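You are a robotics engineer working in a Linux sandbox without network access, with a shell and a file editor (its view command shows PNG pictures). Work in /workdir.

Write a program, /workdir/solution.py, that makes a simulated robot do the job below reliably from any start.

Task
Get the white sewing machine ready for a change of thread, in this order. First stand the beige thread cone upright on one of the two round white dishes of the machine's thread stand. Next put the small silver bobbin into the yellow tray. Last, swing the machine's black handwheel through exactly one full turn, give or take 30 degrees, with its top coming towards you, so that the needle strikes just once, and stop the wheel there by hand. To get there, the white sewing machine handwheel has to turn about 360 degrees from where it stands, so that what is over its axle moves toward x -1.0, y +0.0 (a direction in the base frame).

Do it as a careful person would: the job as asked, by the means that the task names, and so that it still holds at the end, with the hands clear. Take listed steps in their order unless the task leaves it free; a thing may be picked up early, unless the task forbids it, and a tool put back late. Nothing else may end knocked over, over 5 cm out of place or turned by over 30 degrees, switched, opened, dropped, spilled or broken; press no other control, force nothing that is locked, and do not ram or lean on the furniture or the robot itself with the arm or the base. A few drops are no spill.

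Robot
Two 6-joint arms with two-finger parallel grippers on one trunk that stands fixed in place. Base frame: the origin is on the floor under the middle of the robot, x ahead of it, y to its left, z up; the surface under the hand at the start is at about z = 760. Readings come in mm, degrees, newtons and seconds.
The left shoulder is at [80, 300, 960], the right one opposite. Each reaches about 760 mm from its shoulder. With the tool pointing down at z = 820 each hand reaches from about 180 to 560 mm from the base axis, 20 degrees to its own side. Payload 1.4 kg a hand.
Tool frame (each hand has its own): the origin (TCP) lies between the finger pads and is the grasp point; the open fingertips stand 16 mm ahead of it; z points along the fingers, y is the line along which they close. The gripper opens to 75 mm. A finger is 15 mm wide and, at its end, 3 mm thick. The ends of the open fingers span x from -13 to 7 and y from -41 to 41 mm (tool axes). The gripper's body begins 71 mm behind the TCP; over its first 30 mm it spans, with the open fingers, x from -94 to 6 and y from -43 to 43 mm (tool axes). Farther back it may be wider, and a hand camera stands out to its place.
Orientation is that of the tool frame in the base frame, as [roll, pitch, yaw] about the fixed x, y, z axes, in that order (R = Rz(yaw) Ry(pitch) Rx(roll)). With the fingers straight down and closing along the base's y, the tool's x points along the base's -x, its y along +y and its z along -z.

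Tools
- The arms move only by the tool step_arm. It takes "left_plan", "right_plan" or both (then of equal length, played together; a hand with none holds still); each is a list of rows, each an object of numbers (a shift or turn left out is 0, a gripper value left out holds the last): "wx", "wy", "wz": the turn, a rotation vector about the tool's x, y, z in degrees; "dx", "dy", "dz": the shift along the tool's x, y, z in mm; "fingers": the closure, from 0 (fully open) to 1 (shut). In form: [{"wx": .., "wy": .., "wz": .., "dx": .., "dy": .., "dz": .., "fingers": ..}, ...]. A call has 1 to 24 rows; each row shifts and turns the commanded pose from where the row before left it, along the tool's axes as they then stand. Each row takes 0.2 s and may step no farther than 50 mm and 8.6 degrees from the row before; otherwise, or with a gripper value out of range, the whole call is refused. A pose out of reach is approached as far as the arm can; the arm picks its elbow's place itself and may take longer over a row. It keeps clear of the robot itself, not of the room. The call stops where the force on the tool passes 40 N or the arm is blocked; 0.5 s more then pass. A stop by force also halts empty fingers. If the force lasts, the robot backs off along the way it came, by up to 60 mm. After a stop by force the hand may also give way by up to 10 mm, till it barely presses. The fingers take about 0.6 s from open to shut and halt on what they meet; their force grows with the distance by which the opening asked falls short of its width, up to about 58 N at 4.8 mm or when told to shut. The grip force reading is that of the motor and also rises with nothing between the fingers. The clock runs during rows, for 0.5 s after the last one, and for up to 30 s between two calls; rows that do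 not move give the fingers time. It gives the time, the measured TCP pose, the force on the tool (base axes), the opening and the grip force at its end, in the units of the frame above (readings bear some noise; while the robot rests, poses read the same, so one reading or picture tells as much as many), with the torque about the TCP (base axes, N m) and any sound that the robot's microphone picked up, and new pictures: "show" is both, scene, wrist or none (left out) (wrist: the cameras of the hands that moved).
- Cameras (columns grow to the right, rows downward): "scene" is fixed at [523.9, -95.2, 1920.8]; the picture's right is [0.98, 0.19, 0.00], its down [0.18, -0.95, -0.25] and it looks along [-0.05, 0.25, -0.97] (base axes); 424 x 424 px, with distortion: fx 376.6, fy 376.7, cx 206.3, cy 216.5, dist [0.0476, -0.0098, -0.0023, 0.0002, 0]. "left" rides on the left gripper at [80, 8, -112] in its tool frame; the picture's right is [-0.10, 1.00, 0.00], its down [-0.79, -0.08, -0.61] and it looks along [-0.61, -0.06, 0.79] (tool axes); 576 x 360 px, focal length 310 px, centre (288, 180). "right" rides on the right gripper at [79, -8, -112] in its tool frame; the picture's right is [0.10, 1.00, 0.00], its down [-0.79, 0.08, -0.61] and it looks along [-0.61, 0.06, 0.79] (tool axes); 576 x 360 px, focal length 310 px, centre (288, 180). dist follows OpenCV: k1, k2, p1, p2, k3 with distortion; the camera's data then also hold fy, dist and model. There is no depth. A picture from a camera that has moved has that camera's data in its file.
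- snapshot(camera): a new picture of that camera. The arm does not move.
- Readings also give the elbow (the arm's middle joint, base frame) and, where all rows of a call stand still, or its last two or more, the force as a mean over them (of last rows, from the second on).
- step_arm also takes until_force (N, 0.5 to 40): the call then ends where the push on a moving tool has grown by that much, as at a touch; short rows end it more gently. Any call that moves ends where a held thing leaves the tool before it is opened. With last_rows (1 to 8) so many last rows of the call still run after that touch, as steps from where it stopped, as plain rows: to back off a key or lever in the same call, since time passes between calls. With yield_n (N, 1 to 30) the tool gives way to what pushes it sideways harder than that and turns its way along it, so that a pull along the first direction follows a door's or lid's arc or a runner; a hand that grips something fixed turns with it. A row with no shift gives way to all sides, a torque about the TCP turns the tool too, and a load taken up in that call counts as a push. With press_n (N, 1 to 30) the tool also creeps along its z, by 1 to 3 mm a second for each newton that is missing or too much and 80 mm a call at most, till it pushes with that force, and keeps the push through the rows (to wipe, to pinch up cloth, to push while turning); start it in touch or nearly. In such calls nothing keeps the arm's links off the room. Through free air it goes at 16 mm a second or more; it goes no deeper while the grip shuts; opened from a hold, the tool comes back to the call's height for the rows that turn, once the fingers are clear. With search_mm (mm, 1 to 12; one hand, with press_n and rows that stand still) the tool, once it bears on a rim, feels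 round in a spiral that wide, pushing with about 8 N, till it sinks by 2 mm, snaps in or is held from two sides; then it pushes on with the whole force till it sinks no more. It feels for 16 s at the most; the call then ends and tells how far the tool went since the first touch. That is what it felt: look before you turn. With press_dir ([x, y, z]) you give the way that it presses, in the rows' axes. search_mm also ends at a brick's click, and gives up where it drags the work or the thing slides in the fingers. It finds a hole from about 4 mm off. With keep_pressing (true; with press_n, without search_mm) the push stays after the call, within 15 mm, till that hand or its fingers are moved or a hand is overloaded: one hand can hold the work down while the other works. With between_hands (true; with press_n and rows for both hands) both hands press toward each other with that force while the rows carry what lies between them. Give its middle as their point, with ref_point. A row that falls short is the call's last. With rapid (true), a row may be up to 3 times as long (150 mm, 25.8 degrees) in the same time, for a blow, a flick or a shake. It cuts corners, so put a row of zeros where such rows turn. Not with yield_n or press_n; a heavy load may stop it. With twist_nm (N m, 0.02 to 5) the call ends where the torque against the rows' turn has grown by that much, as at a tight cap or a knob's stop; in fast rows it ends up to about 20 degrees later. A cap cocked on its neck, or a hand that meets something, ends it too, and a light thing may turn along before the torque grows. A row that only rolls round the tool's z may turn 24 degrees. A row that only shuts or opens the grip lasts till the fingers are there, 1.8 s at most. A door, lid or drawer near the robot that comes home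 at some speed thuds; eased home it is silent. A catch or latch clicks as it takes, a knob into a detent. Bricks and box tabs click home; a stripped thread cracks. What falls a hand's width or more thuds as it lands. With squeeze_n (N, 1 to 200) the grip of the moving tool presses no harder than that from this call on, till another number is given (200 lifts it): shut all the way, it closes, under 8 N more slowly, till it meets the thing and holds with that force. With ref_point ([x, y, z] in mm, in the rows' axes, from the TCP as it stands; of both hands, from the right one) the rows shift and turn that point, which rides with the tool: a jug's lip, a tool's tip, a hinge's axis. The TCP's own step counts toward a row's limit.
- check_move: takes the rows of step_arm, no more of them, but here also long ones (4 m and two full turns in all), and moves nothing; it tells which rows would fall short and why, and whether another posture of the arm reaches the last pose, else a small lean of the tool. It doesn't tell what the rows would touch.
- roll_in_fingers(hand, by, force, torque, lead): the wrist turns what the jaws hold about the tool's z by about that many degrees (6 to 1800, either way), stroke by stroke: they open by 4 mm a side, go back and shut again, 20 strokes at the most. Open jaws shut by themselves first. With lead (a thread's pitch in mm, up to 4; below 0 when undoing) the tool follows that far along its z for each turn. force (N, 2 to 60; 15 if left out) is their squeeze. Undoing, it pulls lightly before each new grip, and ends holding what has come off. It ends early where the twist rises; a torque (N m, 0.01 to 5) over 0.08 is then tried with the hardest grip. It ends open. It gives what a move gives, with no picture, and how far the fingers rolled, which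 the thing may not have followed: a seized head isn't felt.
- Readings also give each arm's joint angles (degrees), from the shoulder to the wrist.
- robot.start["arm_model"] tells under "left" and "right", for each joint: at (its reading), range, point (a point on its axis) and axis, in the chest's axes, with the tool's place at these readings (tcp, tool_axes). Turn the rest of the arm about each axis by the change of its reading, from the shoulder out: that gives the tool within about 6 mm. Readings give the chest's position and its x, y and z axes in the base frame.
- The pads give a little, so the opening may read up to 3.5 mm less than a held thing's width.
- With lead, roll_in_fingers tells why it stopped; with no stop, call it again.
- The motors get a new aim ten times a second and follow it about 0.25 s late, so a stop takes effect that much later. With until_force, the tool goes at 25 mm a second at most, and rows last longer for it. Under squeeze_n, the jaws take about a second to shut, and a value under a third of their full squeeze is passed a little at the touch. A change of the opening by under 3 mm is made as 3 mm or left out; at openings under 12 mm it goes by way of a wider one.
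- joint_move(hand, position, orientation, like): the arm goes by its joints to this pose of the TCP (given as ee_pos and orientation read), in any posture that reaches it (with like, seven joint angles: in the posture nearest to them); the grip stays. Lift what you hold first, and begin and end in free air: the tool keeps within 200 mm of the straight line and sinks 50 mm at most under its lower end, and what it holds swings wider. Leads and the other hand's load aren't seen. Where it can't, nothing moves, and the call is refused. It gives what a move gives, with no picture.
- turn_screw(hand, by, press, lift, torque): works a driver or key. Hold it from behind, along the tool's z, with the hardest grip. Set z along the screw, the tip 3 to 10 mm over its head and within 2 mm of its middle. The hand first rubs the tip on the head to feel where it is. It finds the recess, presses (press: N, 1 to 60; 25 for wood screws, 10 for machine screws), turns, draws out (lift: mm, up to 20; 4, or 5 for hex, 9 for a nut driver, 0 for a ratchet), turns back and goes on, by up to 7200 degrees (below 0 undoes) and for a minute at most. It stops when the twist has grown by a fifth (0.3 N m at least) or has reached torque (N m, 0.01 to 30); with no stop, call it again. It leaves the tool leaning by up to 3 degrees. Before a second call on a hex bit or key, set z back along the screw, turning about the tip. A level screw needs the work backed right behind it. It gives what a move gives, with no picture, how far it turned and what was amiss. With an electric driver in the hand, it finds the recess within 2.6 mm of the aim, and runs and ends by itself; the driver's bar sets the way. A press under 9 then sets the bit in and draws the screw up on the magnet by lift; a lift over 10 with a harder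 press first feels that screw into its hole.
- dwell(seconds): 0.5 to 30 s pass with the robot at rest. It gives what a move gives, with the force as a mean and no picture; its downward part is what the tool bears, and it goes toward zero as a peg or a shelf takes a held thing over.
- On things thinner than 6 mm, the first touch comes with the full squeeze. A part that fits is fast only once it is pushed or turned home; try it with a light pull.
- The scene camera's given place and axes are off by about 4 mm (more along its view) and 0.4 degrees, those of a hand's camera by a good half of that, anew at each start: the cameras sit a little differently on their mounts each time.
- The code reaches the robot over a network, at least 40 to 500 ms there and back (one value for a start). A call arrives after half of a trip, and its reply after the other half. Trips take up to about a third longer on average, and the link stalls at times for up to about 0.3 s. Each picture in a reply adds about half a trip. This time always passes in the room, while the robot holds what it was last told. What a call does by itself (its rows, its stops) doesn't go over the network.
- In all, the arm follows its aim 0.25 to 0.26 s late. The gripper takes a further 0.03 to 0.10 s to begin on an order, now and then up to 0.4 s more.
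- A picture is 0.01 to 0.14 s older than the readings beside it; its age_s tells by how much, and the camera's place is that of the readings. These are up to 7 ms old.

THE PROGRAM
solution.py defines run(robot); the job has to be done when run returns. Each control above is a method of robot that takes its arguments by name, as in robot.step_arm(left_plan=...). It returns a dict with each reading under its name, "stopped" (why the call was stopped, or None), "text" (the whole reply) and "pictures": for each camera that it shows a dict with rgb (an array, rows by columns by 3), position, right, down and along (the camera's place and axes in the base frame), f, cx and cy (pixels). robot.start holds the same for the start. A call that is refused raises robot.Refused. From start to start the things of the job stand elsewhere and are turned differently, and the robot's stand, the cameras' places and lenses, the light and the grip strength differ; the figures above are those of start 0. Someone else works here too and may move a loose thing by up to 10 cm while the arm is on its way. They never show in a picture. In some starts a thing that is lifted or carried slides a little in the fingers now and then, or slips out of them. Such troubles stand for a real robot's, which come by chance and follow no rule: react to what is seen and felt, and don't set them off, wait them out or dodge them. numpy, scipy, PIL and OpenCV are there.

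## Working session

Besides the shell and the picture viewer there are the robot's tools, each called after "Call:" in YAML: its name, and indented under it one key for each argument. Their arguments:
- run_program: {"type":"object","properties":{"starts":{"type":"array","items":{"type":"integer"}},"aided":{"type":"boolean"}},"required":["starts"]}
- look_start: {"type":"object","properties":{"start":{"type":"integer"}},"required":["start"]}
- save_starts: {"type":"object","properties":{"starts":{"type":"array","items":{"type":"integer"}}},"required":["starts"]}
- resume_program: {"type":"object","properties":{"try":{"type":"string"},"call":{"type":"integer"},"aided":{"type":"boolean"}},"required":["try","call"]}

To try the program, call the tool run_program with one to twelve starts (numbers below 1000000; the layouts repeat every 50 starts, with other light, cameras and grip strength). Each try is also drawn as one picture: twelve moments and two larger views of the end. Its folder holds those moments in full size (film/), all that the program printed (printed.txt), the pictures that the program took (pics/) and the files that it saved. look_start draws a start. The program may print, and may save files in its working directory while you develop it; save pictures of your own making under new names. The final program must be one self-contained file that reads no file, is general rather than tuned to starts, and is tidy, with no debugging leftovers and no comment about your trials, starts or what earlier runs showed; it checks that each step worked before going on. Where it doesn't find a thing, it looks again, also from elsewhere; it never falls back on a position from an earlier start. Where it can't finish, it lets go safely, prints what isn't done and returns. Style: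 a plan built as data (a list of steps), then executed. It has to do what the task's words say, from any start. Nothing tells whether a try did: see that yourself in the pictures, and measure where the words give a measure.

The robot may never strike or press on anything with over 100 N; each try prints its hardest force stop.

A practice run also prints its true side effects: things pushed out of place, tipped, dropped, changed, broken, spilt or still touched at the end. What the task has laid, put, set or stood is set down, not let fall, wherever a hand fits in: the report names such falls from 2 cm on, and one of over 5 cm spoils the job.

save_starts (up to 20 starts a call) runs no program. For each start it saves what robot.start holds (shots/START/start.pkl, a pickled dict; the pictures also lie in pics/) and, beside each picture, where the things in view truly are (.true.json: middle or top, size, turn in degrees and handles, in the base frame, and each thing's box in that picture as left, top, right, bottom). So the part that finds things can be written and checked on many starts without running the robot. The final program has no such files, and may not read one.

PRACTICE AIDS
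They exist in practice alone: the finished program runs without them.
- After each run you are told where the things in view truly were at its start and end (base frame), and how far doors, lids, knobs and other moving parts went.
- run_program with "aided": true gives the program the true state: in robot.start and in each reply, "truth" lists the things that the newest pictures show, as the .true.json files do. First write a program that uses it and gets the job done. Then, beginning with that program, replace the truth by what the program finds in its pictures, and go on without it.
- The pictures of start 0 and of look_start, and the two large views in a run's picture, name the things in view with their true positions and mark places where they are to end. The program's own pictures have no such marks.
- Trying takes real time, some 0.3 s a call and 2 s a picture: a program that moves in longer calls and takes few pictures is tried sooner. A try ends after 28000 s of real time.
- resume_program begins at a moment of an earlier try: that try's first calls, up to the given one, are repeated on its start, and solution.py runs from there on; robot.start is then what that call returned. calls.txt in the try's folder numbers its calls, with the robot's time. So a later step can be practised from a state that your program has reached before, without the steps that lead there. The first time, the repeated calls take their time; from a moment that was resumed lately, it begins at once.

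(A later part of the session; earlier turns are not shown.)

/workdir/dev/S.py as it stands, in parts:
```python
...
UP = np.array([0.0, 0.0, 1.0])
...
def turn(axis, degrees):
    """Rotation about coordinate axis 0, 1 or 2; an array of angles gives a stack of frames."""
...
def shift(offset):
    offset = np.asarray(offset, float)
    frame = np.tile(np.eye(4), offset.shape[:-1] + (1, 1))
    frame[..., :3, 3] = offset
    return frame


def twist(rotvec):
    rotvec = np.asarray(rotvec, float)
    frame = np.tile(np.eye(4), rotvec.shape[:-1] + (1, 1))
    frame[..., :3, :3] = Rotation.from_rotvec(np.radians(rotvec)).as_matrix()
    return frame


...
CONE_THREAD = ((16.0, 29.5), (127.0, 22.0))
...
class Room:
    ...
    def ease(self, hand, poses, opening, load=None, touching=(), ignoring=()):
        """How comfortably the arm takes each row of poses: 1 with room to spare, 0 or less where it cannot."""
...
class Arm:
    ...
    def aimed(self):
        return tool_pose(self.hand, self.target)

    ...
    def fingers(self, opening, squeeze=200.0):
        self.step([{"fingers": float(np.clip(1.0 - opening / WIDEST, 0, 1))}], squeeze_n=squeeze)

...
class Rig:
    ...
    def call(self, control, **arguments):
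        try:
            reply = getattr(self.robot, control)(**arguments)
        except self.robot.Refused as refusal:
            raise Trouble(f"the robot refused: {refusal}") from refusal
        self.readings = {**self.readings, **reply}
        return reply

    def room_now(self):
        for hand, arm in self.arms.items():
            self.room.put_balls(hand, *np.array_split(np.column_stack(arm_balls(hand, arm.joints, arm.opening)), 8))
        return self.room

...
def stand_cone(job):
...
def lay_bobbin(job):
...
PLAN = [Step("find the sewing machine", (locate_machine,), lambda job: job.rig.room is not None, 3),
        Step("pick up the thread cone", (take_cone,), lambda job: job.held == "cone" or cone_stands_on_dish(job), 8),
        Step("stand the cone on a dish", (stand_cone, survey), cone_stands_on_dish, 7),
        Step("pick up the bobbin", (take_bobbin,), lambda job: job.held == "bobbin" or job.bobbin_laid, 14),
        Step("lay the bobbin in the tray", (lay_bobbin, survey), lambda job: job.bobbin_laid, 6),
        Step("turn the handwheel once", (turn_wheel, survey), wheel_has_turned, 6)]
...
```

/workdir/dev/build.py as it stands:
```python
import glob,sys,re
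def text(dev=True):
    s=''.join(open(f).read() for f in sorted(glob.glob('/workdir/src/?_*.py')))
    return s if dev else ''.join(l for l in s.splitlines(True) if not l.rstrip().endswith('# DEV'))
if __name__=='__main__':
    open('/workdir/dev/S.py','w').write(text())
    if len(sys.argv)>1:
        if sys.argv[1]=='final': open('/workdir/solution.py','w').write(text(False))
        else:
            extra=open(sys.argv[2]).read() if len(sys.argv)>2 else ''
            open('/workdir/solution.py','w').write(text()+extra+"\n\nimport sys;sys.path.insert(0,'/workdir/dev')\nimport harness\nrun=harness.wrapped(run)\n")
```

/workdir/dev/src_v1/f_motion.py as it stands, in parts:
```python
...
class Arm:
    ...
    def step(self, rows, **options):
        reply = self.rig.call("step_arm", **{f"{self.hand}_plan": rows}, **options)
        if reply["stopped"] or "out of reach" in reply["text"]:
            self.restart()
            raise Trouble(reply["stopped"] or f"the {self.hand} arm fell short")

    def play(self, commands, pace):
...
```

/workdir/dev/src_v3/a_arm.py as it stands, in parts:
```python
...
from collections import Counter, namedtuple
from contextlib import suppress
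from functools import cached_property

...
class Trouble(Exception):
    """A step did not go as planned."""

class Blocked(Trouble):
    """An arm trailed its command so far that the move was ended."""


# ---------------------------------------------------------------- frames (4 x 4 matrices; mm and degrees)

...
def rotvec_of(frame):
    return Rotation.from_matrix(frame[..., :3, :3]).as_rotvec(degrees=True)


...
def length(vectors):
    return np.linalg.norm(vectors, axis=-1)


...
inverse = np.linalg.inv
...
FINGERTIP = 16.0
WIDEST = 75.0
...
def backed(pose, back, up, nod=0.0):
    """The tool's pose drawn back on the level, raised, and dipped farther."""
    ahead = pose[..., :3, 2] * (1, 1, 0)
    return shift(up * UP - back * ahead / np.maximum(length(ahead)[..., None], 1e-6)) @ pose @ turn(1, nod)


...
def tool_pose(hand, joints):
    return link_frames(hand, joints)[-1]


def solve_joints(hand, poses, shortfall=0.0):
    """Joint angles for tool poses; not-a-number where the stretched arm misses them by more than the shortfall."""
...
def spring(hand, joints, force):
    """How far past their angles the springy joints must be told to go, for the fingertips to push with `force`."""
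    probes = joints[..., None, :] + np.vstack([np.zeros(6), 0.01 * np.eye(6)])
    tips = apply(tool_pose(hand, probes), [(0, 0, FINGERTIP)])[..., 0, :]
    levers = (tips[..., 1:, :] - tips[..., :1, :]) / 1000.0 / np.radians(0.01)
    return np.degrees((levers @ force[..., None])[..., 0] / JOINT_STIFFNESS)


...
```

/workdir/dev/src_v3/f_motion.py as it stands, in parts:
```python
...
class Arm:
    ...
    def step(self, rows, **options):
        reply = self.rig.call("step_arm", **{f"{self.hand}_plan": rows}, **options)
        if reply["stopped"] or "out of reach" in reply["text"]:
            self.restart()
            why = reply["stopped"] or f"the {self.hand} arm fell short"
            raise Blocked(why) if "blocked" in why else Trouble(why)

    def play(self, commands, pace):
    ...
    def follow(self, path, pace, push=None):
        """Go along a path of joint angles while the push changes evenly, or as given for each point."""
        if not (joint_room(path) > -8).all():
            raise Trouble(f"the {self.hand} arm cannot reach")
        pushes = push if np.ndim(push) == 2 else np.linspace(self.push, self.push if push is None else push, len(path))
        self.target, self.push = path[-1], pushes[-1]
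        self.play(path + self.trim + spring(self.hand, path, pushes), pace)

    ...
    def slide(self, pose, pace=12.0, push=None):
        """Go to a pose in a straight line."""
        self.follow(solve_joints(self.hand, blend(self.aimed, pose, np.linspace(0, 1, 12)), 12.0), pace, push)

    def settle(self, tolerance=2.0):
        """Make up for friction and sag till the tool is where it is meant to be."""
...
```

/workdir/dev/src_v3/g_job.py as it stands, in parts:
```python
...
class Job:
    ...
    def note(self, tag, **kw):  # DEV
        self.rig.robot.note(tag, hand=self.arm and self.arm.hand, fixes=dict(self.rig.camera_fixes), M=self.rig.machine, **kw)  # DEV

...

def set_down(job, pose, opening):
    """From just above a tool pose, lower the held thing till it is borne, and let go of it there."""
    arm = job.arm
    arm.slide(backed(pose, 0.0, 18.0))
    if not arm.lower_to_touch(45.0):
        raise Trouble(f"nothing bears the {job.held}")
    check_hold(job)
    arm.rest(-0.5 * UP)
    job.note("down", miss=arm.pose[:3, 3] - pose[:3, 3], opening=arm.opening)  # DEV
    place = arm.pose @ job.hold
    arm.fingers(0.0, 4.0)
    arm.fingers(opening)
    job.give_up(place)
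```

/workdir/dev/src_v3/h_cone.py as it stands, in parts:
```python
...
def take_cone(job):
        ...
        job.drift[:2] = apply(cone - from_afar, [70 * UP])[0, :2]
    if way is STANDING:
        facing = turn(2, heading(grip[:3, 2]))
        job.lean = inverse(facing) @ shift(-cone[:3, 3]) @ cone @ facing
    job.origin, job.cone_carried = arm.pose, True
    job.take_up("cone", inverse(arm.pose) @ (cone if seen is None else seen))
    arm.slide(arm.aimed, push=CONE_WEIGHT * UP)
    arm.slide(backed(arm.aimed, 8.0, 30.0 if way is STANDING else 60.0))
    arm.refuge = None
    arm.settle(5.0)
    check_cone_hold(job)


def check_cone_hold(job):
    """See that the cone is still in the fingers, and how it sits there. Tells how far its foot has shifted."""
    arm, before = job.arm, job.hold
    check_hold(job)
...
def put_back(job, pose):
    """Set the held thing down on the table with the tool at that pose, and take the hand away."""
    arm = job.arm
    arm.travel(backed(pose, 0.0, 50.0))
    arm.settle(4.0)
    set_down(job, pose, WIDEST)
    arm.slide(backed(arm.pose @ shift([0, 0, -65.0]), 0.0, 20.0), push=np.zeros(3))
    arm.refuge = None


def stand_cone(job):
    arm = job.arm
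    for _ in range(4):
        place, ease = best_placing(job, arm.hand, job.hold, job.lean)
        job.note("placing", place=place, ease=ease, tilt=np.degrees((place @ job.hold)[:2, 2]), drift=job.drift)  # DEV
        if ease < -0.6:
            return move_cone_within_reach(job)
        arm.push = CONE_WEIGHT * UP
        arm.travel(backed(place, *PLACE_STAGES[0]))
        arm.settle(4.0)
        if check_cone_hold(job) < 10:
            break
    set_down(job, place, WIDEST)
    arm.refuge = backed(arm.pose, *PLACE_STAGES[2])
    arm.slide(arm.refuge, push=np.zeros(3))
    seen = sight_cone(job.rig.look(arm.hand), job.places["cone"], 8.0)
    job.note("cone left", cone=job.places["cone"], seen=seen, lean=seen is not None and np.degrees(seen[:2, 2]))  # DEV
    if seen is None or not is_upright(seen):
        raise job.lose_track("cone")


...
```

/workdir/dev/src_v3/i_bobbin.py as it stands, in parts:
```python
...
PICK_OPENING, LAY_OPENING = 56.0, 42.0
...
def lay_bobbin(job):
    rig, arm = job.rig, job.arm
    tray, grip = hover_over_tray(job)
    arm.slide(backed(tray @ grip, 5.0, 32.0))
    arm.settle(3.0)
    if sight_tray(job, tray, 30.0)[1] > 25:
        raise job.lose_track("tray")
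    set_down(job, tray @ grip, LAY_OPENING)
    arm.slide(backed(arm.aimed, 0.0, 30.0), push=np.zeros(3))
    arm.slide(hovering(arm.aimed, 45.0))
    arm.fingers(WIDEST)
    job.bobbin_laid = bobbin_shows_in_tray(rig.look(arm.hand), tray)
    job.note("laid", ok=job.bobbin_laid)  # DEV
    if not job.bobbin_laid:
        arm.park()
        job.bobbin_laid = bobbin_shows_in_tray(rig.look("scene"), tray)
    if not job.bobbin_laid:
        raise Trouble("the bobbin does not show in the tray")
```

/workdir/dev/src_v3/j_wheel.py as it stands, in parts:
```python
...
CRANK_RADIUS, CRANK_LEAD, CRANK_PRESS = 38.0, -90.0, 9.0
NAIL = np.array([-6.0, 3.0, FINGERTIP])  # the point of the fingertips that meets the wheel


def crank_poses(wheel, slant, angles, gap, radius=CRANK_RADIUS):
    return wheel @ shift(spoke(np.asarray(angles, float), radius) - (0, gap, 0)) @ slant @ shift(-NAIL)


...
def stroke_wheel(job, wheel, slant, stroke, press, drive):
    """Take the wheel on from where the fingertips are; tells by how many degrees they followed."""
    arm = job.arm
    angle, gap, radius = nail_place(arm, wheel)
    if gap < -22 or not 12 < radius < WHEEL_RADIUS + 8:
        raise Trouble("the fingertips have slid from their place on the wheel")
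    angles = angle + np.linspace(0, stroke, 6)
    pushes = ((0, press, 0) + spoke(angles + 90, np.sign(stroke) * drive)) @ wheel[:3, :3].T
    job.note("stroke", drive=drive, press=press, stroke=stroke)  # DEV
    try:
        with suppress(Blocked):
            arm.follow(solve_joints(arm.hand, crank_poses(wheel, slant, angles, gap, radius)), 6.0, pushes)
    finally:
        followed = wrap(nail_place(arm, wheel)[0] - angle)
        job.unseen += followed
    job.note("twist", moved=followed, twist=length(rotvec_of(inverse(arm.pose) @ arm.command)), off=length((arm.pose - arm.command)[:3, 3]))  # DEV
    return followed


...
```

```bash
cd /workdir; python - <<'E'
import re
def sub(f,a,b,n=1):
    s=open(f).read();assert s.count(a)==n,(f,a,s.count(a));open(f,'w').write(s.replace(a,b))
sub('src/j_wheel.py','''    job.note("stroke", drive=drive, press=press, stroke=stroke)  # DEV
    try:
        with suppress(Blocked):
            arm.follow(solve_joints(arm.hand, crank_poses(wheel, slant, angles, gap, radius)), 6.0, pushes)
''','''    poses = crank_poses(wheel, slant, angles, gap, radius)
    path = solve_joints(arm.hand, poses, 12.0)
    bend = length(rotvec_of(inverse(poses) @ tool_pose(arm.hand, path + spring(arm.hand, path, pushes)))).max()
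    job.note("stroke", drive=drive, press=press, stroke=stroke, bend=bend)  # DEV
    try:
        arm.follow(path, 6.0, pushes * min(1.0, MOST_BEND / bend))
''')
sub('src/j_wheel.py','''NAIL = np.array([-6.0, 3.0, FINGERTIP])  # the point of the fingertips that meets the wheel
''','''MOST_BEND = 12.5                         # how far the push may bend the arm's springy joints, in all
NAIL = np.array([-6.0, 3.0, FINGERTIP])  # the point of the fingertips that meets the wheel
''')
sub('src/a_arm.py','''class Blocked(Trouble):
    """An arm trailed its command so far that the move was ended."""


''','')
sub('src/a_arm.py','from contextlib import suppress\n','')
sub('src/f_motion.py','''            why = reply["stopped"] or f"the {self.hand} arm fell short"
            raise Blocked(why) if "blocked" in why else Trouble(why)
''','''            raise Trouble(reply["stopped"] or f"the {self.hand} arm fell short")
''')
sub('src/g_job.py','''def set_down(job, pose, opening):
    """From just above a tool pose, lower the held thing till it is borne, and let go of it there."""
    arm = job.arm
    arm.slide(backed(pose, 0.0, 18.0))
''','''def set_down(job, opening):
    """Lower the held thing till it is borne, and let go of it there."""
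    arm = job.arm
    pose = backed(arm.aimed, 0.0, -18.0)  # DEV
''')
sub('src/h_cone.py','''    set_down(job, pose, WIDEST)
''','''    arm.slide(backed(pose, 0.0, 18.0))
    set_down(job, WIDEST)
''')
sub('src/h_cone.py','''    set_down(job, place, WIDEST)
''','''    arm.slide(backed(place, 0.0, 18.0))
    set_down(job, WIDEST)
''')
sub('src/i_bobbin.py','''    set_down(job, tray @ grip, LAY_OPENING)
''','''    arm.slide(backed(tray @ grip, 0.0, 18.0))
    set_down(job, LAY_OPENING)
''')
sub('src/h_cone.py','''    arm.refuge = None
    arm.settle(5.0)
    check_cone_hold(job)
''','''    arm.settle(5.0)
    check_cone_hold(job)
    if inverse(job.hold)[2, 3] > CONE_THREAD[1][0] - 6:
        set_down(job, WIDEST)
        raise Trouble("the cone has slid to the edge of the fingers")
    arm.refuge = None
''')
E
grep -n "suppress\|Blocked" src/*.py; cat src/c_vision.py src/d_find.py
```

```text
# ---------------------------------------------------------------- pictures

class View:
    """A picture with its camera. Pixel coordinates are array indices, column first."""

    def __init__(self, picture):
        self.rgb = np.asarray(picture["rgb"], np.float32)
        self.height, self.width = self.rgb.shape[:2]
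        self.pose = shift(picture["position"])
        axes = np.column_stack([picture["right"], picture["down"], picture["along"]])
        self.pose[:3, :3] = Rotation.from_matrix(axes).as_matrix()
        self.focal = np.array([picture["f"], picture.get("fy", picture["f"])])
        self.centre = np.array([picture["cx"], picture["cy"]]) - 0.5
        self.lens = np.array(picture.get("dist", np.zeros(5)), float)
        self.covered = np.zeros((self.height, self.width), bool)

    @cached_property
    def colours(self):
        """The picture without its colour cast, with the room's whites near 1."""
        pixels = blur(self.rgb, 0.6).reshape(-1, 3) + 8.0
        light = pixels.min(axis=1)
        whites = pixels[(light > np.percentile(light, 75)) & (light < np.percentile(light, 97) + 1)]
        return (pixels / np.median(whites, axis=0)).reshape(self.rgb.shape).astype(np.float32)

    @cached_property
    def channels(self):
        red, green, blue = np.moveaxis(self.colours, -1, 0)
        warm, sunny = np.log(red / green), np.log(green / blue)
        return {"colour": self.colours,
                "hue": np.dstack([warm, sunny]),
                "light": self.colours.mean(axis=-1),
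                "greenness": green - (red + blue) / 2,
                "yellowness": (red + green) / 2 - blue,
                "green": ramp(-warm, 0.1, 0.4) * ramp(sunny, 0.05, 0.25) * ramp(green, 0.15, 0.3),
                "deep green": ramp(-warm, 0.1, 0.3) * ramp(sunny, 0.0, 0.15) * ramp(green, 0.07, 0.12),
                "yellow": ramp(sunny, 0.45, 0.7) * ramp(warm, 0.0, 0.1) * ramp(red, 0.25, 0.4),
                "beige": (ramp(warm, 0.03, 0.09) * ramp(-warm, -0.36, -0.26) * ramp(sunny, 0.07, 0.15)
                          * ramp(-sunny, -0.6, -0.42) * ramp(green, 0.18, 0.3))}

    @property
    def eye(self):
        return self.pose[:3, 3]

    def project(self, points, pose=None):
        pose = self.pose if pose is None else pose
        local = (points - pose[:3, 3]) @ pose[:3, :3]
        x, y = np.moveaxis(local[..., :2] / np.maximum(local[..., 2:], 1.0), -1, 0)
        k1, k2, p1, p2, k3 = self.lens
        r = np.minimum(x * x + y * y, 1.0)
        gain = 1 + r * (k1 + r * (k2 + r * k3))
        x, y = np.clip(x, -9, 9), np.clip(y, -9, 9)
        bent = x * gain + 2 * p1 * x * y + p2 * (r + 2 * x * x), y * gain + p1 * (r + 2 * y * y) + 2 * p2 * x * y
        return np.stack(bent, axis=-1) * self.focal + self.centre

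    def rays(self, pixels):
        flat = ((np.asarray(pixels, float) - self.centre) / self.focal).reshape(-1, 1, 2)
        straight = cv2.undistortPoints(flat, np.eye(3), self.lens).reshape(-1, 2)
        rays = np.column_stack([straight, np.ones(len(straight))]) @ self.pose[:3, :3].T
        return rays / length(rays)[:, None]

    def on_level(self, pixels, level):
        """Where the rays through the pixels meet a horizontal plane."""
        rays = self.rays(pixels)
        return self.eye + rays * ((level - self.eye[2]) / np.minimum(rays[:, 2:], -1e-3))

    def scale(self, points):
        """Pixels per millimetre."""
        return self.focal[0] / np.maximum((points - self.eye) @ self.pose[:3, 2], 1.0)

    def shows(self, pixels):
        return sample((~self.covered).astype(np.float32), pixels) > 0.99

    def values(self, channel, points, unseen):
        """A channel's values at points of the room, with a stand-in for those that do not show."""
        pixels = self.project(points)
        return np.where(self.shows(pixels), sample(self.channels[channel], pixels), unseen)

    def shape_mask(self, shapes, grow=0):
        """The pixels covered by convex shapes, each given by its corner points."""
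        mask = np.zeros((self.height, self.width), np.uint8)
        for points in shapes:
            if self.scale(points).min() < self.focal[0]:
                cv2.fillConvexPoly(mask, cv2.convexHull(np.round(self.project(points) * 8).astype(np.int32)), 1, shift=3)
        return cv2.dilate(mask, np.ones((2 * grow + 1,) * 2, np.uint8)) > 0

    def ball_mask(self, centres, radii):
        mask = np.zeros((self.height, self.width), np.uint8)
        for pixel, size in zip(self.project(centres), radii * self.scale(centres)):
            if size < self.width:
                cv2.circle(mask, tuple(int(v) for v in np.round(pixel)), int(np.ceil(size)), 1, -1)
        return mask > 0


def sample(image, pixels):
    """Values between pixels; zero outside of the picture."""
    where = np.moveaxis(pixels, -1, 0)[::-1]
    if image.ndim == 2:
        return ndimage.map_coordinates(image, where, order=1)
    return np.stack([ndimage.map_coordinates(image[..., c], where, order=1) for c in range(image.shape[2])], axis=-1)


def blur(image, sigma):
    return cv2.GaussianBlur(np.asarray(image, np.float32), (0, 0), sigma)


def ramp(values, low, high):
    return np.clip((values - low) / (high - low), 0.0, 1.0).astype(np.float32)


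def peaks(scores, count, apart):
    """Flat indices of the highest local maxima."""
    found = np.flatnonzero(scores == ndimage.maximum_filter(scores, apart))
    return found[np.argsort(-scores.ravel()[found])[:count]]


def normals_of(start, end):
    along = end - start
    return along[..., ::-1] * (1, -1) / np.maximum(length(along)[..., None], 1e-9)


def nearest_edges(image, pixels, normals, reach, sign=0):
    """Offset along each normal to the clearest edge within reach, and its steepness.

    With a sign, only edges count where the single channel rises (+1) or falls (-1) along the normal.
    """
    steps = np.arange(-reach - 1.0, reach + 1.01, 0.5)
    profiles = sample(image, pixels[:, None] + steps[:, None] * normals[:, None])
    slopes = profiles[:, 2:] - profiles[:, :-2]
    slopes = length(slopes) if image.ndim == 3 else np.maximum(sign * slopes, 0) if sign else np.abs(slopes)
    steps = steps[1:-1]
    best = 1 + np.argmax((slopes * np.exp(-0.5 * (steps / reach) ** 2))[:, 1:-1], axis=1)
    before, at, after = (slopes[np.arange(len(best)), best + k] for k in (-1, 0, 1))
    return steps[best] + np.clip(0.25 * (after - before) / np.maximum(2 * at - before - after, 1e-6), -0.5, 0.5), at


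def fit_outline(outline, find_edges, spread, reaches):
    """Parameters, near zero within their spread, that lay an outline on the picture's edges.

    outline(parameters) gives pixels and normals; find_edges(pixels, normals, reach) gives offsets and weights.
    Also tells which share of the outline then lies on an edge.
    """
    spread = np.asarray(spread, float)
    scaled = np.zeros(len(spread))
    for reach in reaches:
        pixels, normals = outline(scaled * spread, renew=True)
        offsets, weights = find_edges(pixels, normals, reach)
        slopes = np.column_stack([np.sum((outline((scaled + 0.01 * step) * spread)[0] - pixels) * normals, axis=1)
                                  for step in np.eye(len(spread))]) / 0.01
        change = np.zeros(len(spread))
        for tolerance in np.geomspace(reach, max(0.7, reach / 6), 6):
            trust = weights / (1 + ((offsets - slopes @ change) / tolerance) ** 2) ** 2
            change = np.linalg.solve(slopes.T @ (trust[:, None] * slopes) + np.eye(len(spread)),
                                     slopes.T @ (trust * offsets) - scaled)
        scaled += change
    on_edge = (weights > 0.3) & (np.abs(offsets - slopes @ change) < 1.2)
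    return scaled * spread, on_edge.sum() / max((weights > 0).sum(), 1)


# ---------------------------------------------------------------- finding the machine

def machine_lines():
    """Short strokes along the edges of the table, the bed and the dishes: their starts and their ends."""
    strokes = []
    for (x0, x1, y0, y1), level in ((TABLE, TABLE_TOP), (BED, BED_TOP)):
        path = np.array([(x0, y1, level), (x0, y0, level), (x1, y0, level), (x1, y1, level)])
        for start, end in zip(path[:-1], path[1:]):
            points = np.linspace(start, end, int(length(end - start) / 20))[1:-1]
            strokes.append((points, points + (end - start) / length(end - start)))
    for dish in DISHES:
        points = ring(dish, DISH_RADIUS - 0.5, 36)
        strokes.append((points, points + np.cross(UP, points - dish) / DISH_RADIUS))
    return np.vstack([s[0] for s in strokes]), np.vstack([s[1] for s in strokes])


def machine_shapes(machine):
    shapes = [corners(box) for box in np.vstack([MACHINE_BOXES[1:], WHEEL_BOXES])]
    shapes += [post_rims(post) for post in np.vstack([STAND_POSTS, DISH_POSTS])]
    return [apply(machine, points) for points in shapes]


def edge_support(view, tones, starts, ends, width, faint=0.06):
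    """How clearly, from 0 to 1, the picture has an edge along each stroke and not across it."""
    pixels = view.project(starts)
    normals = normals_of(pixels, view.project(ends))
    across, along = (length(sample(tones, pixels + width * step) - sample(tones, pixels - width * step))
                     for step in (normals, normals[..., ::-1] * (1, -1)))
    support = np.maximum(across - along, 0)
    return np.where(view.shows(pixels), support / (support + along + faint), 0.15)


def guess_machine(view):
    """Likely frames of the machine, best first: a round thing at the dishes' height, with the other edges to match."""
    tones = np.log(blur(view.rgb, 1.0) + 15.0)
    xs, ys = np.arange(0.0, 1000.0, 5.0), np.arange(-1000.0, 1000.0, 5.0)
    spots = np.column_stack(combinations(xs, ys, DISHES[0, 2:]))
    flat = sample(tones, view.project(spots)).reshape(len(xs), len(ys), 3)
    slope_x, slope_y = np.gradient(flat, axis=(0, 1))
    roundness = np.zeros(flat.shape[:2])
    for x, y, _ in ring((0, 0, 0), 1.0, 32):
        across, along = length(slope_x * x + slope_y * y), length(slope_x * y - slope_y * x)
        support = np.maximum(across - along, 0) / (across + 0.03)
        roundness += ndimage.shift(support, (-x * DISH_RADIUS / 5, -y * DISH_RADIUS / 5), order=1)
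    starts, ends = machine_lines()
    dish, yaws = combinations((0, 1), np.arange(-180.0, 180.0, 1.0))
    guesses = []
    for middle in spots[peaks(roundness, 30, 9)]:
        frames = shift(middle) @ turn(2, yaws) @ shift(-DISHES[dish])
        scores = edge_support(view, tones, apply(frames, starts), apply(frames, ends), 1.5).mean(axis=1)
        scores *= inverse(frames)[:, 0, 3] < TABLE[0]  # the robot stands on the operator's side
        guesses.append((scores.max(), frames[np.argmax(scores)]))
    return [frame for _, frame in sorted(guesses, key=lambda guess: -guess[0])]


def fit_machine(view, guess):
    """The machine's frame near a guess and the scene camera's corrected pose; None if the edges do not fit."""
    starts, ends = machine_lines()
    hidden = sample(view.shape_mask(machine_shapes(guess), 2).astype(np.float32), view.project(apply(guess, starts)))
    kept = (starts[:, 2] > BED_TOP) | (hidden == 0)
    tones = np.log(blur(view.rgb, 0.6) + 15.0)

    def moved(p):
        return guess @ shift([p[0], p[1], 0]) @ turn(2, p[2]), view.pose @ shift(p[3:6]) @ twist(p[6:9])

    def outline(p, renew=False):
        frame, camera = moved(p)
        pixels = view.project(apply(frame, starts[kept]), camera)
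        return pixels, normals_of(pixels, view.project(apply(frame, ends[kept]), camera))

    def find_edges(pixels, normals, reach):
        offsets, steepness = nearest_edges(tones, pixels, normals, reach)
        return offsets, (view.shows(pixels + 3 * normals) & view.shows(pixels - 3 * normals)) * ramp(steepness, 0, 0.08)

    best, share = fit_outline(outline, find_edges, (40, 40, 4, 3, 3, 6, 0.3, 0.3, 0.3), (6, 5, 4, 3, 2, 2))
    return moved(best) if share > 0.65 else None


def find_machine(view):
    return next(filter(None, (fit_machine(view, guess) for guess in guess_machine(view)[:8])), None)


# ---------------------------------------------------------------- finding the loose things and the wheel
# A part is a convex shape, the channel in which its outline shows, and whether that rises or falls outward.

CONE_PARTS = ((rims(CONE_FOOT), "greenness", -1), (rims(CONE_THREAD), "colour", 0), (rims(CONE_TIP), "greenness", -1))
CONE_PATCHES = tuple((part[0], channel, -1) for part, channel in zip(CONE_PARTS, ("deep green", "thread", "deep green")))
TRAY_PARTS = ((np.vstack([ring((x * (TRAY_SIZE[0] / 2 - inset - 8), y * (TRAY_SIZE[1] / 2 - inset - 8), z), 8, 8)
                          for x in (-1, 1) for y in (-1, 1) for inset, z in ((3, 0), (0, TRAY_SIZE[2]))]),
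               "yellowness", -1),)
WHEEL_PARTS = ((np.vstack([ring((0, y, 0), r, 32, axis=1) for y, r in WHEEL_PROFILE]), "light", 1),)


def table_spots(machine, pitch):
    """A grid of places on the near part of the table and on the machine's bed."""
    spots = np.column_stack(combinations(np.arange(TABLE[0] + 4, TABLE[1], pitch), np.arange(TABLE[2] + 4, 450, pitch),
                                         [TABLE_TOP]))
    spots[(spots[:, 0] > BED[0]) & (spots[:, 0] < BED[1]) & (spots[:, 1] > BED[2]), 2] = BED_TOP
    return apply(machine, spots)


def patch(middle, reach, pitch):
    """A level grid of places round a point."""
    steps = np.arange(-reach, reach + 0.01, pitch)
    return middle + np.column_stack(combinations(steps, steps, [0.0]))


def silhouette(view, parts, pose):
    """Strokes round each part as the view sees it, in the thing's own frame, without those behind other parts."""
    hulls = [view.project(apply(pose, points)).astype(np.float32) for points, _, _ in parts]
    starts, ends, owners = [], [], []
    for owner, ((points, _, _), pixels) in enumerate(zip(parts, hulls)):
        order = cv2.convexHull(pixels, returnPoints=False).ravel()
        loop = np.append(order, order[0])
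        run = np.concatenate([[0], np.cumsum(length(np.diff(pixels[loop], axis=0)))])
        marks = np.linspace(0, run[-1], int(np.clip(run[-1] / 3, 16, 90)), endpoint=False)
        here, ahead = (np.column_stack([np.interp(marks + lead, run, points[loop, k]) for k in range(3)])
                       for lead in (0.0, 0.2))
        others = [apply(pose, p) for k, (p, _, _) in enumerate(parts) if k != owner]
        free = sample(view.shape_mask(others).astype(np.float32), view.project(apply(pose, here))) < 0.99
        starts.append(here[free])
        ends.append(ahead[free])
        owners.append(np.full(free.sum(), owner))
    return np.vstack(starts), np.vstack(ends), np.concatenate(owners)


def fit_thing(view, parts, pose, spread, reaches, pivot_height=0.0):
    """Lay a thing's outline on the picture. The spread is that of its shifts and turns along the base's axes."""
    pivot, strokes = apply(pose, [pivot_height * UP])[0], {}

    def moved(p):
        return shift(pivot + p[:3]) @ twist(p[3:]) @ shift(-pivot) @ pose

    def outline(p, renew=False):
        if renew:
            strokes["starts"], strokes["ends"], strokes["owners"] = silhouette(view, parts, moved(p))
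        pixels = view.project(apply(moved(p), strokes["starts"]))
        return pixels, normals_of(pixels, view.project(apply(moved(p), strokes["ends"])))

    def find_edges(pixels, normals, reach):
        offsets, steepness = np.zeros((2, len(pixels)))
        for owner, (_, channel, sign) in enumerate(parts):
            mine = strokes["owners"] == owner
            offsets[mine], steepness[mine] = nearest_edges(view.channels[channel], pixels[mine], normals[mine], reach, sign)
        clear = view.shows(pixels + (reach + 1) * normals) & view.shows(pixels - (reach + 1) * normals)
        return offsets, clear * np.maximum(ramp(steepness, 0.005, 0.035), 1e-3)

    best, share = fit_outline(outline, find_edges, spread, reaches)
    return moved(best), share


def lying(azimuth):
    """Pose of a cone on its side whose tip points along the azimuth, from the point under its middle."""
    slope = np.degrees(np.arctan2(CONE_FOOT[1][1] - CONE_THREAD[1][1], CONE_THREAD[1][0] - CONE_FOOT[1][0]))
    return turn(2, azimuth) @ shift([-70.0, 0.0, CONE_FOOT[1][1]]) @ turn(1, 90.0 + slope)


def cone_likeness(view, poses):
    """How well, from 0 to 1, the colours of the picture fit the cone at each pose."""
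    feet, axes = poses[:, :3, 3], poses[:, :3, 2]
    sideways = np.cross(axes, feet + 70 * axes - view.eye)
    sideways /= np.maximum(length(sideways)[:, None], 1e-6)

    def mean(channel, spots, unseen):
        heights, offsets = np.array(spots, float).T
        points = feet[:, None] + heights[:, None] * axes[:, None] + offsets[:, None] * sideways[:, None]
        return view.values(channel, points, unseen).mean(axis=1)

    thread = mean("beige", [(h, s * (21 - h / 18)) for h in (30, 50, 70, 90, 115) for s in (-1, 1)], 0.4)
    beside = mean("beige", [(h, s * (37 - h / 16)) for h in (40, 70, 100, 125) for s in (-1, 1)], 0.3)
    tip = mean("green", [(142, -5), (142, 5), (146, 0)], 0.4)
    foot = mean("green", [(5, -32), (5, 32)], 0.4)
    return (np.sqrt(thread * (tip + foot) / 2) + thread - 0.5 * beside) / 2


def find_cone(view, spots):
    """The cone's pose on one of the spots, upright or lying; None if it does not show."""
    beige = cv2.dilate(blur(view.channels["beige"] * ~view.covered, 1.0), np.ones((13, 13)))
    upright = shift(spots[sample(beige, view.project(spots + 70 * UP)) > 0.4])
    fallen = shift(spots[sample(beige, view.project(spots + 28 * UP)) > 0.4])[::2]
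    poses = np.concatenate([upright, (fallen[:, None] @ lying(np.arange(0.0, 360.0, 12.0))).reshape(-1, 4, 4)])
    if not len(poses):
        return None
    scores = cone_likeness(view, poses) + 0.03 * poses[:, 2, 2]
    pose = poses[np.argmax(scores)]
    if scores.max() < 0.5:
        return None
    return fit_thing(view, CONE_PARTS, pose, (6, 6, 0.5, 0.1, 0.1, 0.1 if pose[2, 2] > 0.9 else 6), (3, 2, 2))[0]


def sight_cone(view, guess, leaning):
    """The cone's pose from close by, within about `leaning` degrees of the guess; None if it does not show."""
    steps = np.arange(-30.0, 31.0, 5.0)
    shifts = np.column_stack(combinations(steps, steps, steps[3:-3]))
    near = shift(shifts) @ guess
    starts, found = [guess, near[np.argmax(cone_likeness(view, near) - 0.001 * length(shifts))]], []
    labels = cv2.connectedComponents((view.channels["deep green"] > 0.5).astype(np.uint8))[1]
    for label in np.flatnonzero(np.bincount(labels.ravel())[1:] > 150) + 1:
        rays = view.rays(np.argwhere(labels == label)[:, ::-1])
        middle = rays.mean(axis=0)
        sideways = np.cross(middle, guess[:3, 2])
        distance = 2 * CONE_TIP[0][1] / np.ptp(rays @ sideways / length(sideways))
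        if 90 < distance < 420:
            starts.append(shift(view.eye + distance * middle - apply(guess, [(0, 0, 139)])[0]) @ guess)
    for pose in starts:
        inside = view.project(apply(pose, np.column_stack(combinations((-12, 0, 12), (-12, 0, 12), (70, 85, 100)))))
        inside = inside[view.shows(inside)]
        if len(inside) < 6 or sample(view.channels["beige"], inside).mean() < 0.4:
            continue
        hue = np.median(sample(view.channels["hue"], inside), axis=0)
        view.channels["thread"] = ramp(-length(blur(view.channels["hue"], 0.8) - hue), -0.14, -0.04)
        pose = fit_thing(view, CONE_PATCHES, pose, (12, 12, 12, *[leaning] * 3), (12, 8, 5), 120.0)[0]
        pose, share = fit_thing(view, CONE_PARTS, pose, (4, 4, 4, *[leaning / 2] * 3), (3, 2, 2), 120.0)
        ends = apply(pose, rims(((145.0, 8.0), (6.0, 33.0)), 8))
        if share > 0.55 and view.values("deep green", ends, 0.0).max() > 0.3:
            found.append((share, pose))
    return max(found, key=lambda item: item[0])[1] if found else None


def find_tray(view, spots):
    """The tray's pose on one of the spots, its x along its long side; None if it does not show."""
    reach = int(60 * np.median(view.scale(spots))) * 2 + 1
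    yellow = cv2.dilate(blur(view.channels["yellow"] * ~view.covered, 2.0), np.ones((reach, reach)))
    spots = spots[sample(yellow, view.project(spots)) > 0.6]
    if not len(spots):
        return None
    poses = (shift(spots)[:, None] @ turn(2, np.arange(0.0, 180.0, 7.5))).reshape(-1, 4, 4)
    inside = np.column_stack(combinations(np.linspace(-66, 66, 6), np.linspace(-36, 36, 4), [12.0]))
    outside = np.array([(x, y, 12.0) for x in (-60, -20, 20, 60) for y in (-56, 56)]
                       + [(x, y, 12.0) for x in (-86, 86) for y in (-30, 0, 30)])
    scores = (view.values("yellow", apply(poses, inside), 0.45).mean(axis=1)
              - 0.5 * view.values("yellow", apply(poses, outside), 0.0).mean(axis=1))
    if scores.max() < 0.6:
        return None
    reaches = np.array([12, 8, 5]) * max(view.scale(spots).mean(), 0.35)
    return fit_thing(view, TRAY_PARTS, poses[np.argmax(scores)], (8, 8, 3, 0.1, 0.1, 8), (*reaches, 2))[0]


def bobbin_likeness(view, spots):
    """How clearly, from 0 to 1, a colourless disc of the bobbin's size shows on each spot.

    From close by, its bore and the near side of its lower rim count too.
    """
    scale = np.median(view.scale(spots))
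    width = np.clip(1.2 * scale, 1.0, 2.5)
    tones = np.log(blur(view.colours, 0.6 * width))

    def support(rim):
        starts = spots[:, None] + rim
        return edge_support(view, tones, starts, starts + np.cross(UP, rim) / BOBBIN_RADIUS, width, faint=0.03)

    rim = ring((0, 0, BOBBIN_HEIGHT), BOBBIN_RADIUS, 20)
    top = support(rim)
    likeness = (top + np.minimum(top, np.roll(top, 10, axis=1))).mean(axis=1) / 2
    if scale > 1.0:
        lower = rim * (1, 1, 0)
        lower = lower[np.argsort(lower @ (view.eye - spots.mean(axis=0)))[-7:]]
        bore = ring((0, 0, BOBBIN_HEIGHT), BOBBIN_BORE, 8)
        likeness = 0.5 * likeness + 0.25 * support(lower).mean(axis=1) + 0.25 * support(bore).mean(axis=1)
    middle = sample(tones, view.project(spots[:, None] + rim[::2] * (0.5, 0.5, 1))).mean(axis=1)
    return likeness * ramp(-np.ptp(middle, axis=1), -0.5, -0.25)


def find_bobbins(view, spots, count, doubt=0.0):
    """The likeliest places of the bobbin among the spots, as (likeness, place), best first.

    What shows at a spot may truly lie up to `doubt` higher or lower.
    """
    def deepened(places, steps):
        rays = (places - view.eye) / (places - view.eye)[:, 2:]
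        return np.vstack([places + rise * rays for rise in (np.linspace(-doubt, doubt, steps) if doubt else [0.0])])

    view.covered |= cv2.dilate(view.channels["deep green"], np.ones((3, 3))) > 0.6
    spots, found = spots[view.shows(view.project(spots + BOBBIN_HEIGHT * UP))], []
    if not len(spots):
        return found
    scores = bobbin_likeness(view, deepened(spots, 3)).reshape(-1, len(spots)).max(axis=0)
    while len(found) < count and scores.max() > 0.1:
        close = deepened(patch(spots[np.argmax(scores)], 3, 0.5), 17)
        fine = bobbin_likeness(view, close)
        found.append((fine.max(), special.softmax(fine / 0.02) @ close))
        scores[length(spots - spots[np.argmax(scores)]) < 25] = 0
    return sorted(found, key=lambda item: -item[0])


def sight_bobbin(view, place, reach, doubt):
    """How clearly, and where, the bobbin shows from close by, within reach of a place."""
    return next(iter(find_bobbins(view, patch(place, reach, 1.5), 2, doubt)), (0.0, place))


def bobbin_shows_in_tray(view, guess):
    tray = find_tray(view, patch(guess[:3, 3], 60.0, 6.0))
    floor = np.column_stack(combinations(np.arange(-58.0, 59.0, 1.5), np.arange(-28.0, 29.0, 1.5), [TRAY_FLOOR]))
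    return tray is not None and any(likeness > 0.36 for likeness, _ in find_bobbins(view, apply(tray, floor), 1, 5.0))


def sight_wheel(view, guess, reach):
    """The frame of the wheel's face, no farther than `reach` from the guess; None if it does not show."""
    steps = np.arange(-reach, reach + 0.1, 3.0)
    poses = guess @ shift(np.column_stack(combinations(steps, steps[::2], steps)))

    def lightness(radius):
        return ramp(view.values("light", apply(poses, ring((0, 3, 0), radius, 24, axis=1)), 0.37), 0.25, 0.55).mean(axis=1)

    pose = poses[np.argmax(lightness(WHEEL_RADIUS + 6) - lightness(WHEEL_RADIUS - 5) - lightness(WHEEL_RADIUS - 20))]
    pose, share = fit_thing(view, WHEEL_PARTS, pose, (reach / 3, reach / 4, reach / 3, 1, 0.1, 1), (10, 7, 5, 3, 2))
    return shift(pose[:3, 3] - guess[:3, 3]) @ guess if share > 0.6 else None


def spoke(angles, radii):
    """Points on the wheel's face; the angle runs from its top toward the operator."""
    angles = np.radians(angles)
    return np.stack([-radii * np.sin(angles), 0 * radii * angles, radii * np.cos(angles)], axis=-1)


def find_mark(view, wheel):
    """The angle of the white mark on the wheel's face, or None."""
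    angles = np.arange(0.0, 360.0)
    pixels = view.project(apply(wheel, spoke(angles[:, None], np.arange(29.0, 47.0, 2.0)) - (0, 1, 0)))
    shown, light = view.shows(pixels), sample(view.channels["light"], pixels)
    flanks = [(np.roll(shown, k, axis=0), np.roll(light, k, axis=0)) for k in (-13, 13)]
    shown = shown & flanks[0][0] & flanks[1][0]
    contrast = (shown * ramp(light - np.maximum(flanks[0][1], flanks[1][1]), 0.15, 0.45)).sum(axis=1)
    contrast = ndimage.gaussian_filter1d(contrast / np.maximum(shown.sum(axis=1), 4), 3.0, mode="wrap")
    return angles[np.argmax(contrast)] if contrast.max() > 0.45 else None


def fingertip_offset(view, tool, opening):
    """The shift of a hand camera that puts the fingertips where its picture shows them; zero unless they show well."""
    tips = apply(tool, [(4.5, side * (opening / 2 + 2.3), FINGERTIP) for side in (-1, 1)])
    misses = []
    for column, row in view.project(tips):
        left, top = int(column) - 18, int(row) - 18
        window = view.channels["light"][top:top + 37, left:left + 37]
        ground, finger = np.median(window[:4]), window[-4:].min()
        if window[:4].min() < 0.75 * ground or finger > 0.5 * ground:
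            return np.zeros(3)
        rows, columns = np.nonzero(window < (ground + finger) / 2)
        misses.append((left + columns[rows <= rows.min() + 2].mean() - column, top + rows.min() - row))
    agreed = np.ptp(misses, axis=0).max() < 9
    return agreed * np.append(-np.mean(misses, axis=0), 0) / view.scale(tips).mean()
```

```bash
cd /workdir; cat > dev/x_fault.py <<'E'


_done=set()
def _rng(job): return np.random.default_rng(int(abs(job.rig.robot.start['left_ee_pos'][0]*1000+job.rig.robot.start['right_ee_pos'][1]*77)))
def _tip(job):
    if 'cone' in _done: return stand_cone(job)
    _done.add('cone');arm=job.arm;g=_rng(job)
    for k in range(20):
        a=g.uniform(0,360);axis=np.array([np.cos(np.radians(a)),np.sin(np.radians(a)),0])
        p=shift(arm.aimed[:3,3]+15*UP)@twist(34*axis)@shift(-arm.aimed[:3,3])@arm.aimed
        if job.rig.room_now().ease(arm.hand,p[None,None],WIDEST)[0]>0.1: break
    print('FAULT tip axis',round(a))
    arm.slide(p);arm.fingers(WIDEST);job.rig.call('dwell',seconds=2.0)
    arm.slide(backed(arm.aimed,10,70),push=np.zeros(3));arm.fingers(0.0)
    raise Trouble('FAULT cone')
def _drop(job):
    if 'bobbin' in _done: return lay_bobbin(job)
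    _done.add('bobbin');arm=job.arm;g=_rng(job)
    arm.slide(arm.aimed@turn(0,g.uniform(-15,15)));arm.fingers(40.0);arm.fingers(0.0)
    raise Trouble('FAULT bobbin')
PLAN[2]=PLAN[2]._replace(actions=(_tip,survey))
PLAN[4]=PLAN[4]._replace(actions=(_drop,survey))
PLAN.pop()
E
python dev/build.py dev dev/x_fault.py
```

```text
(no output)
```

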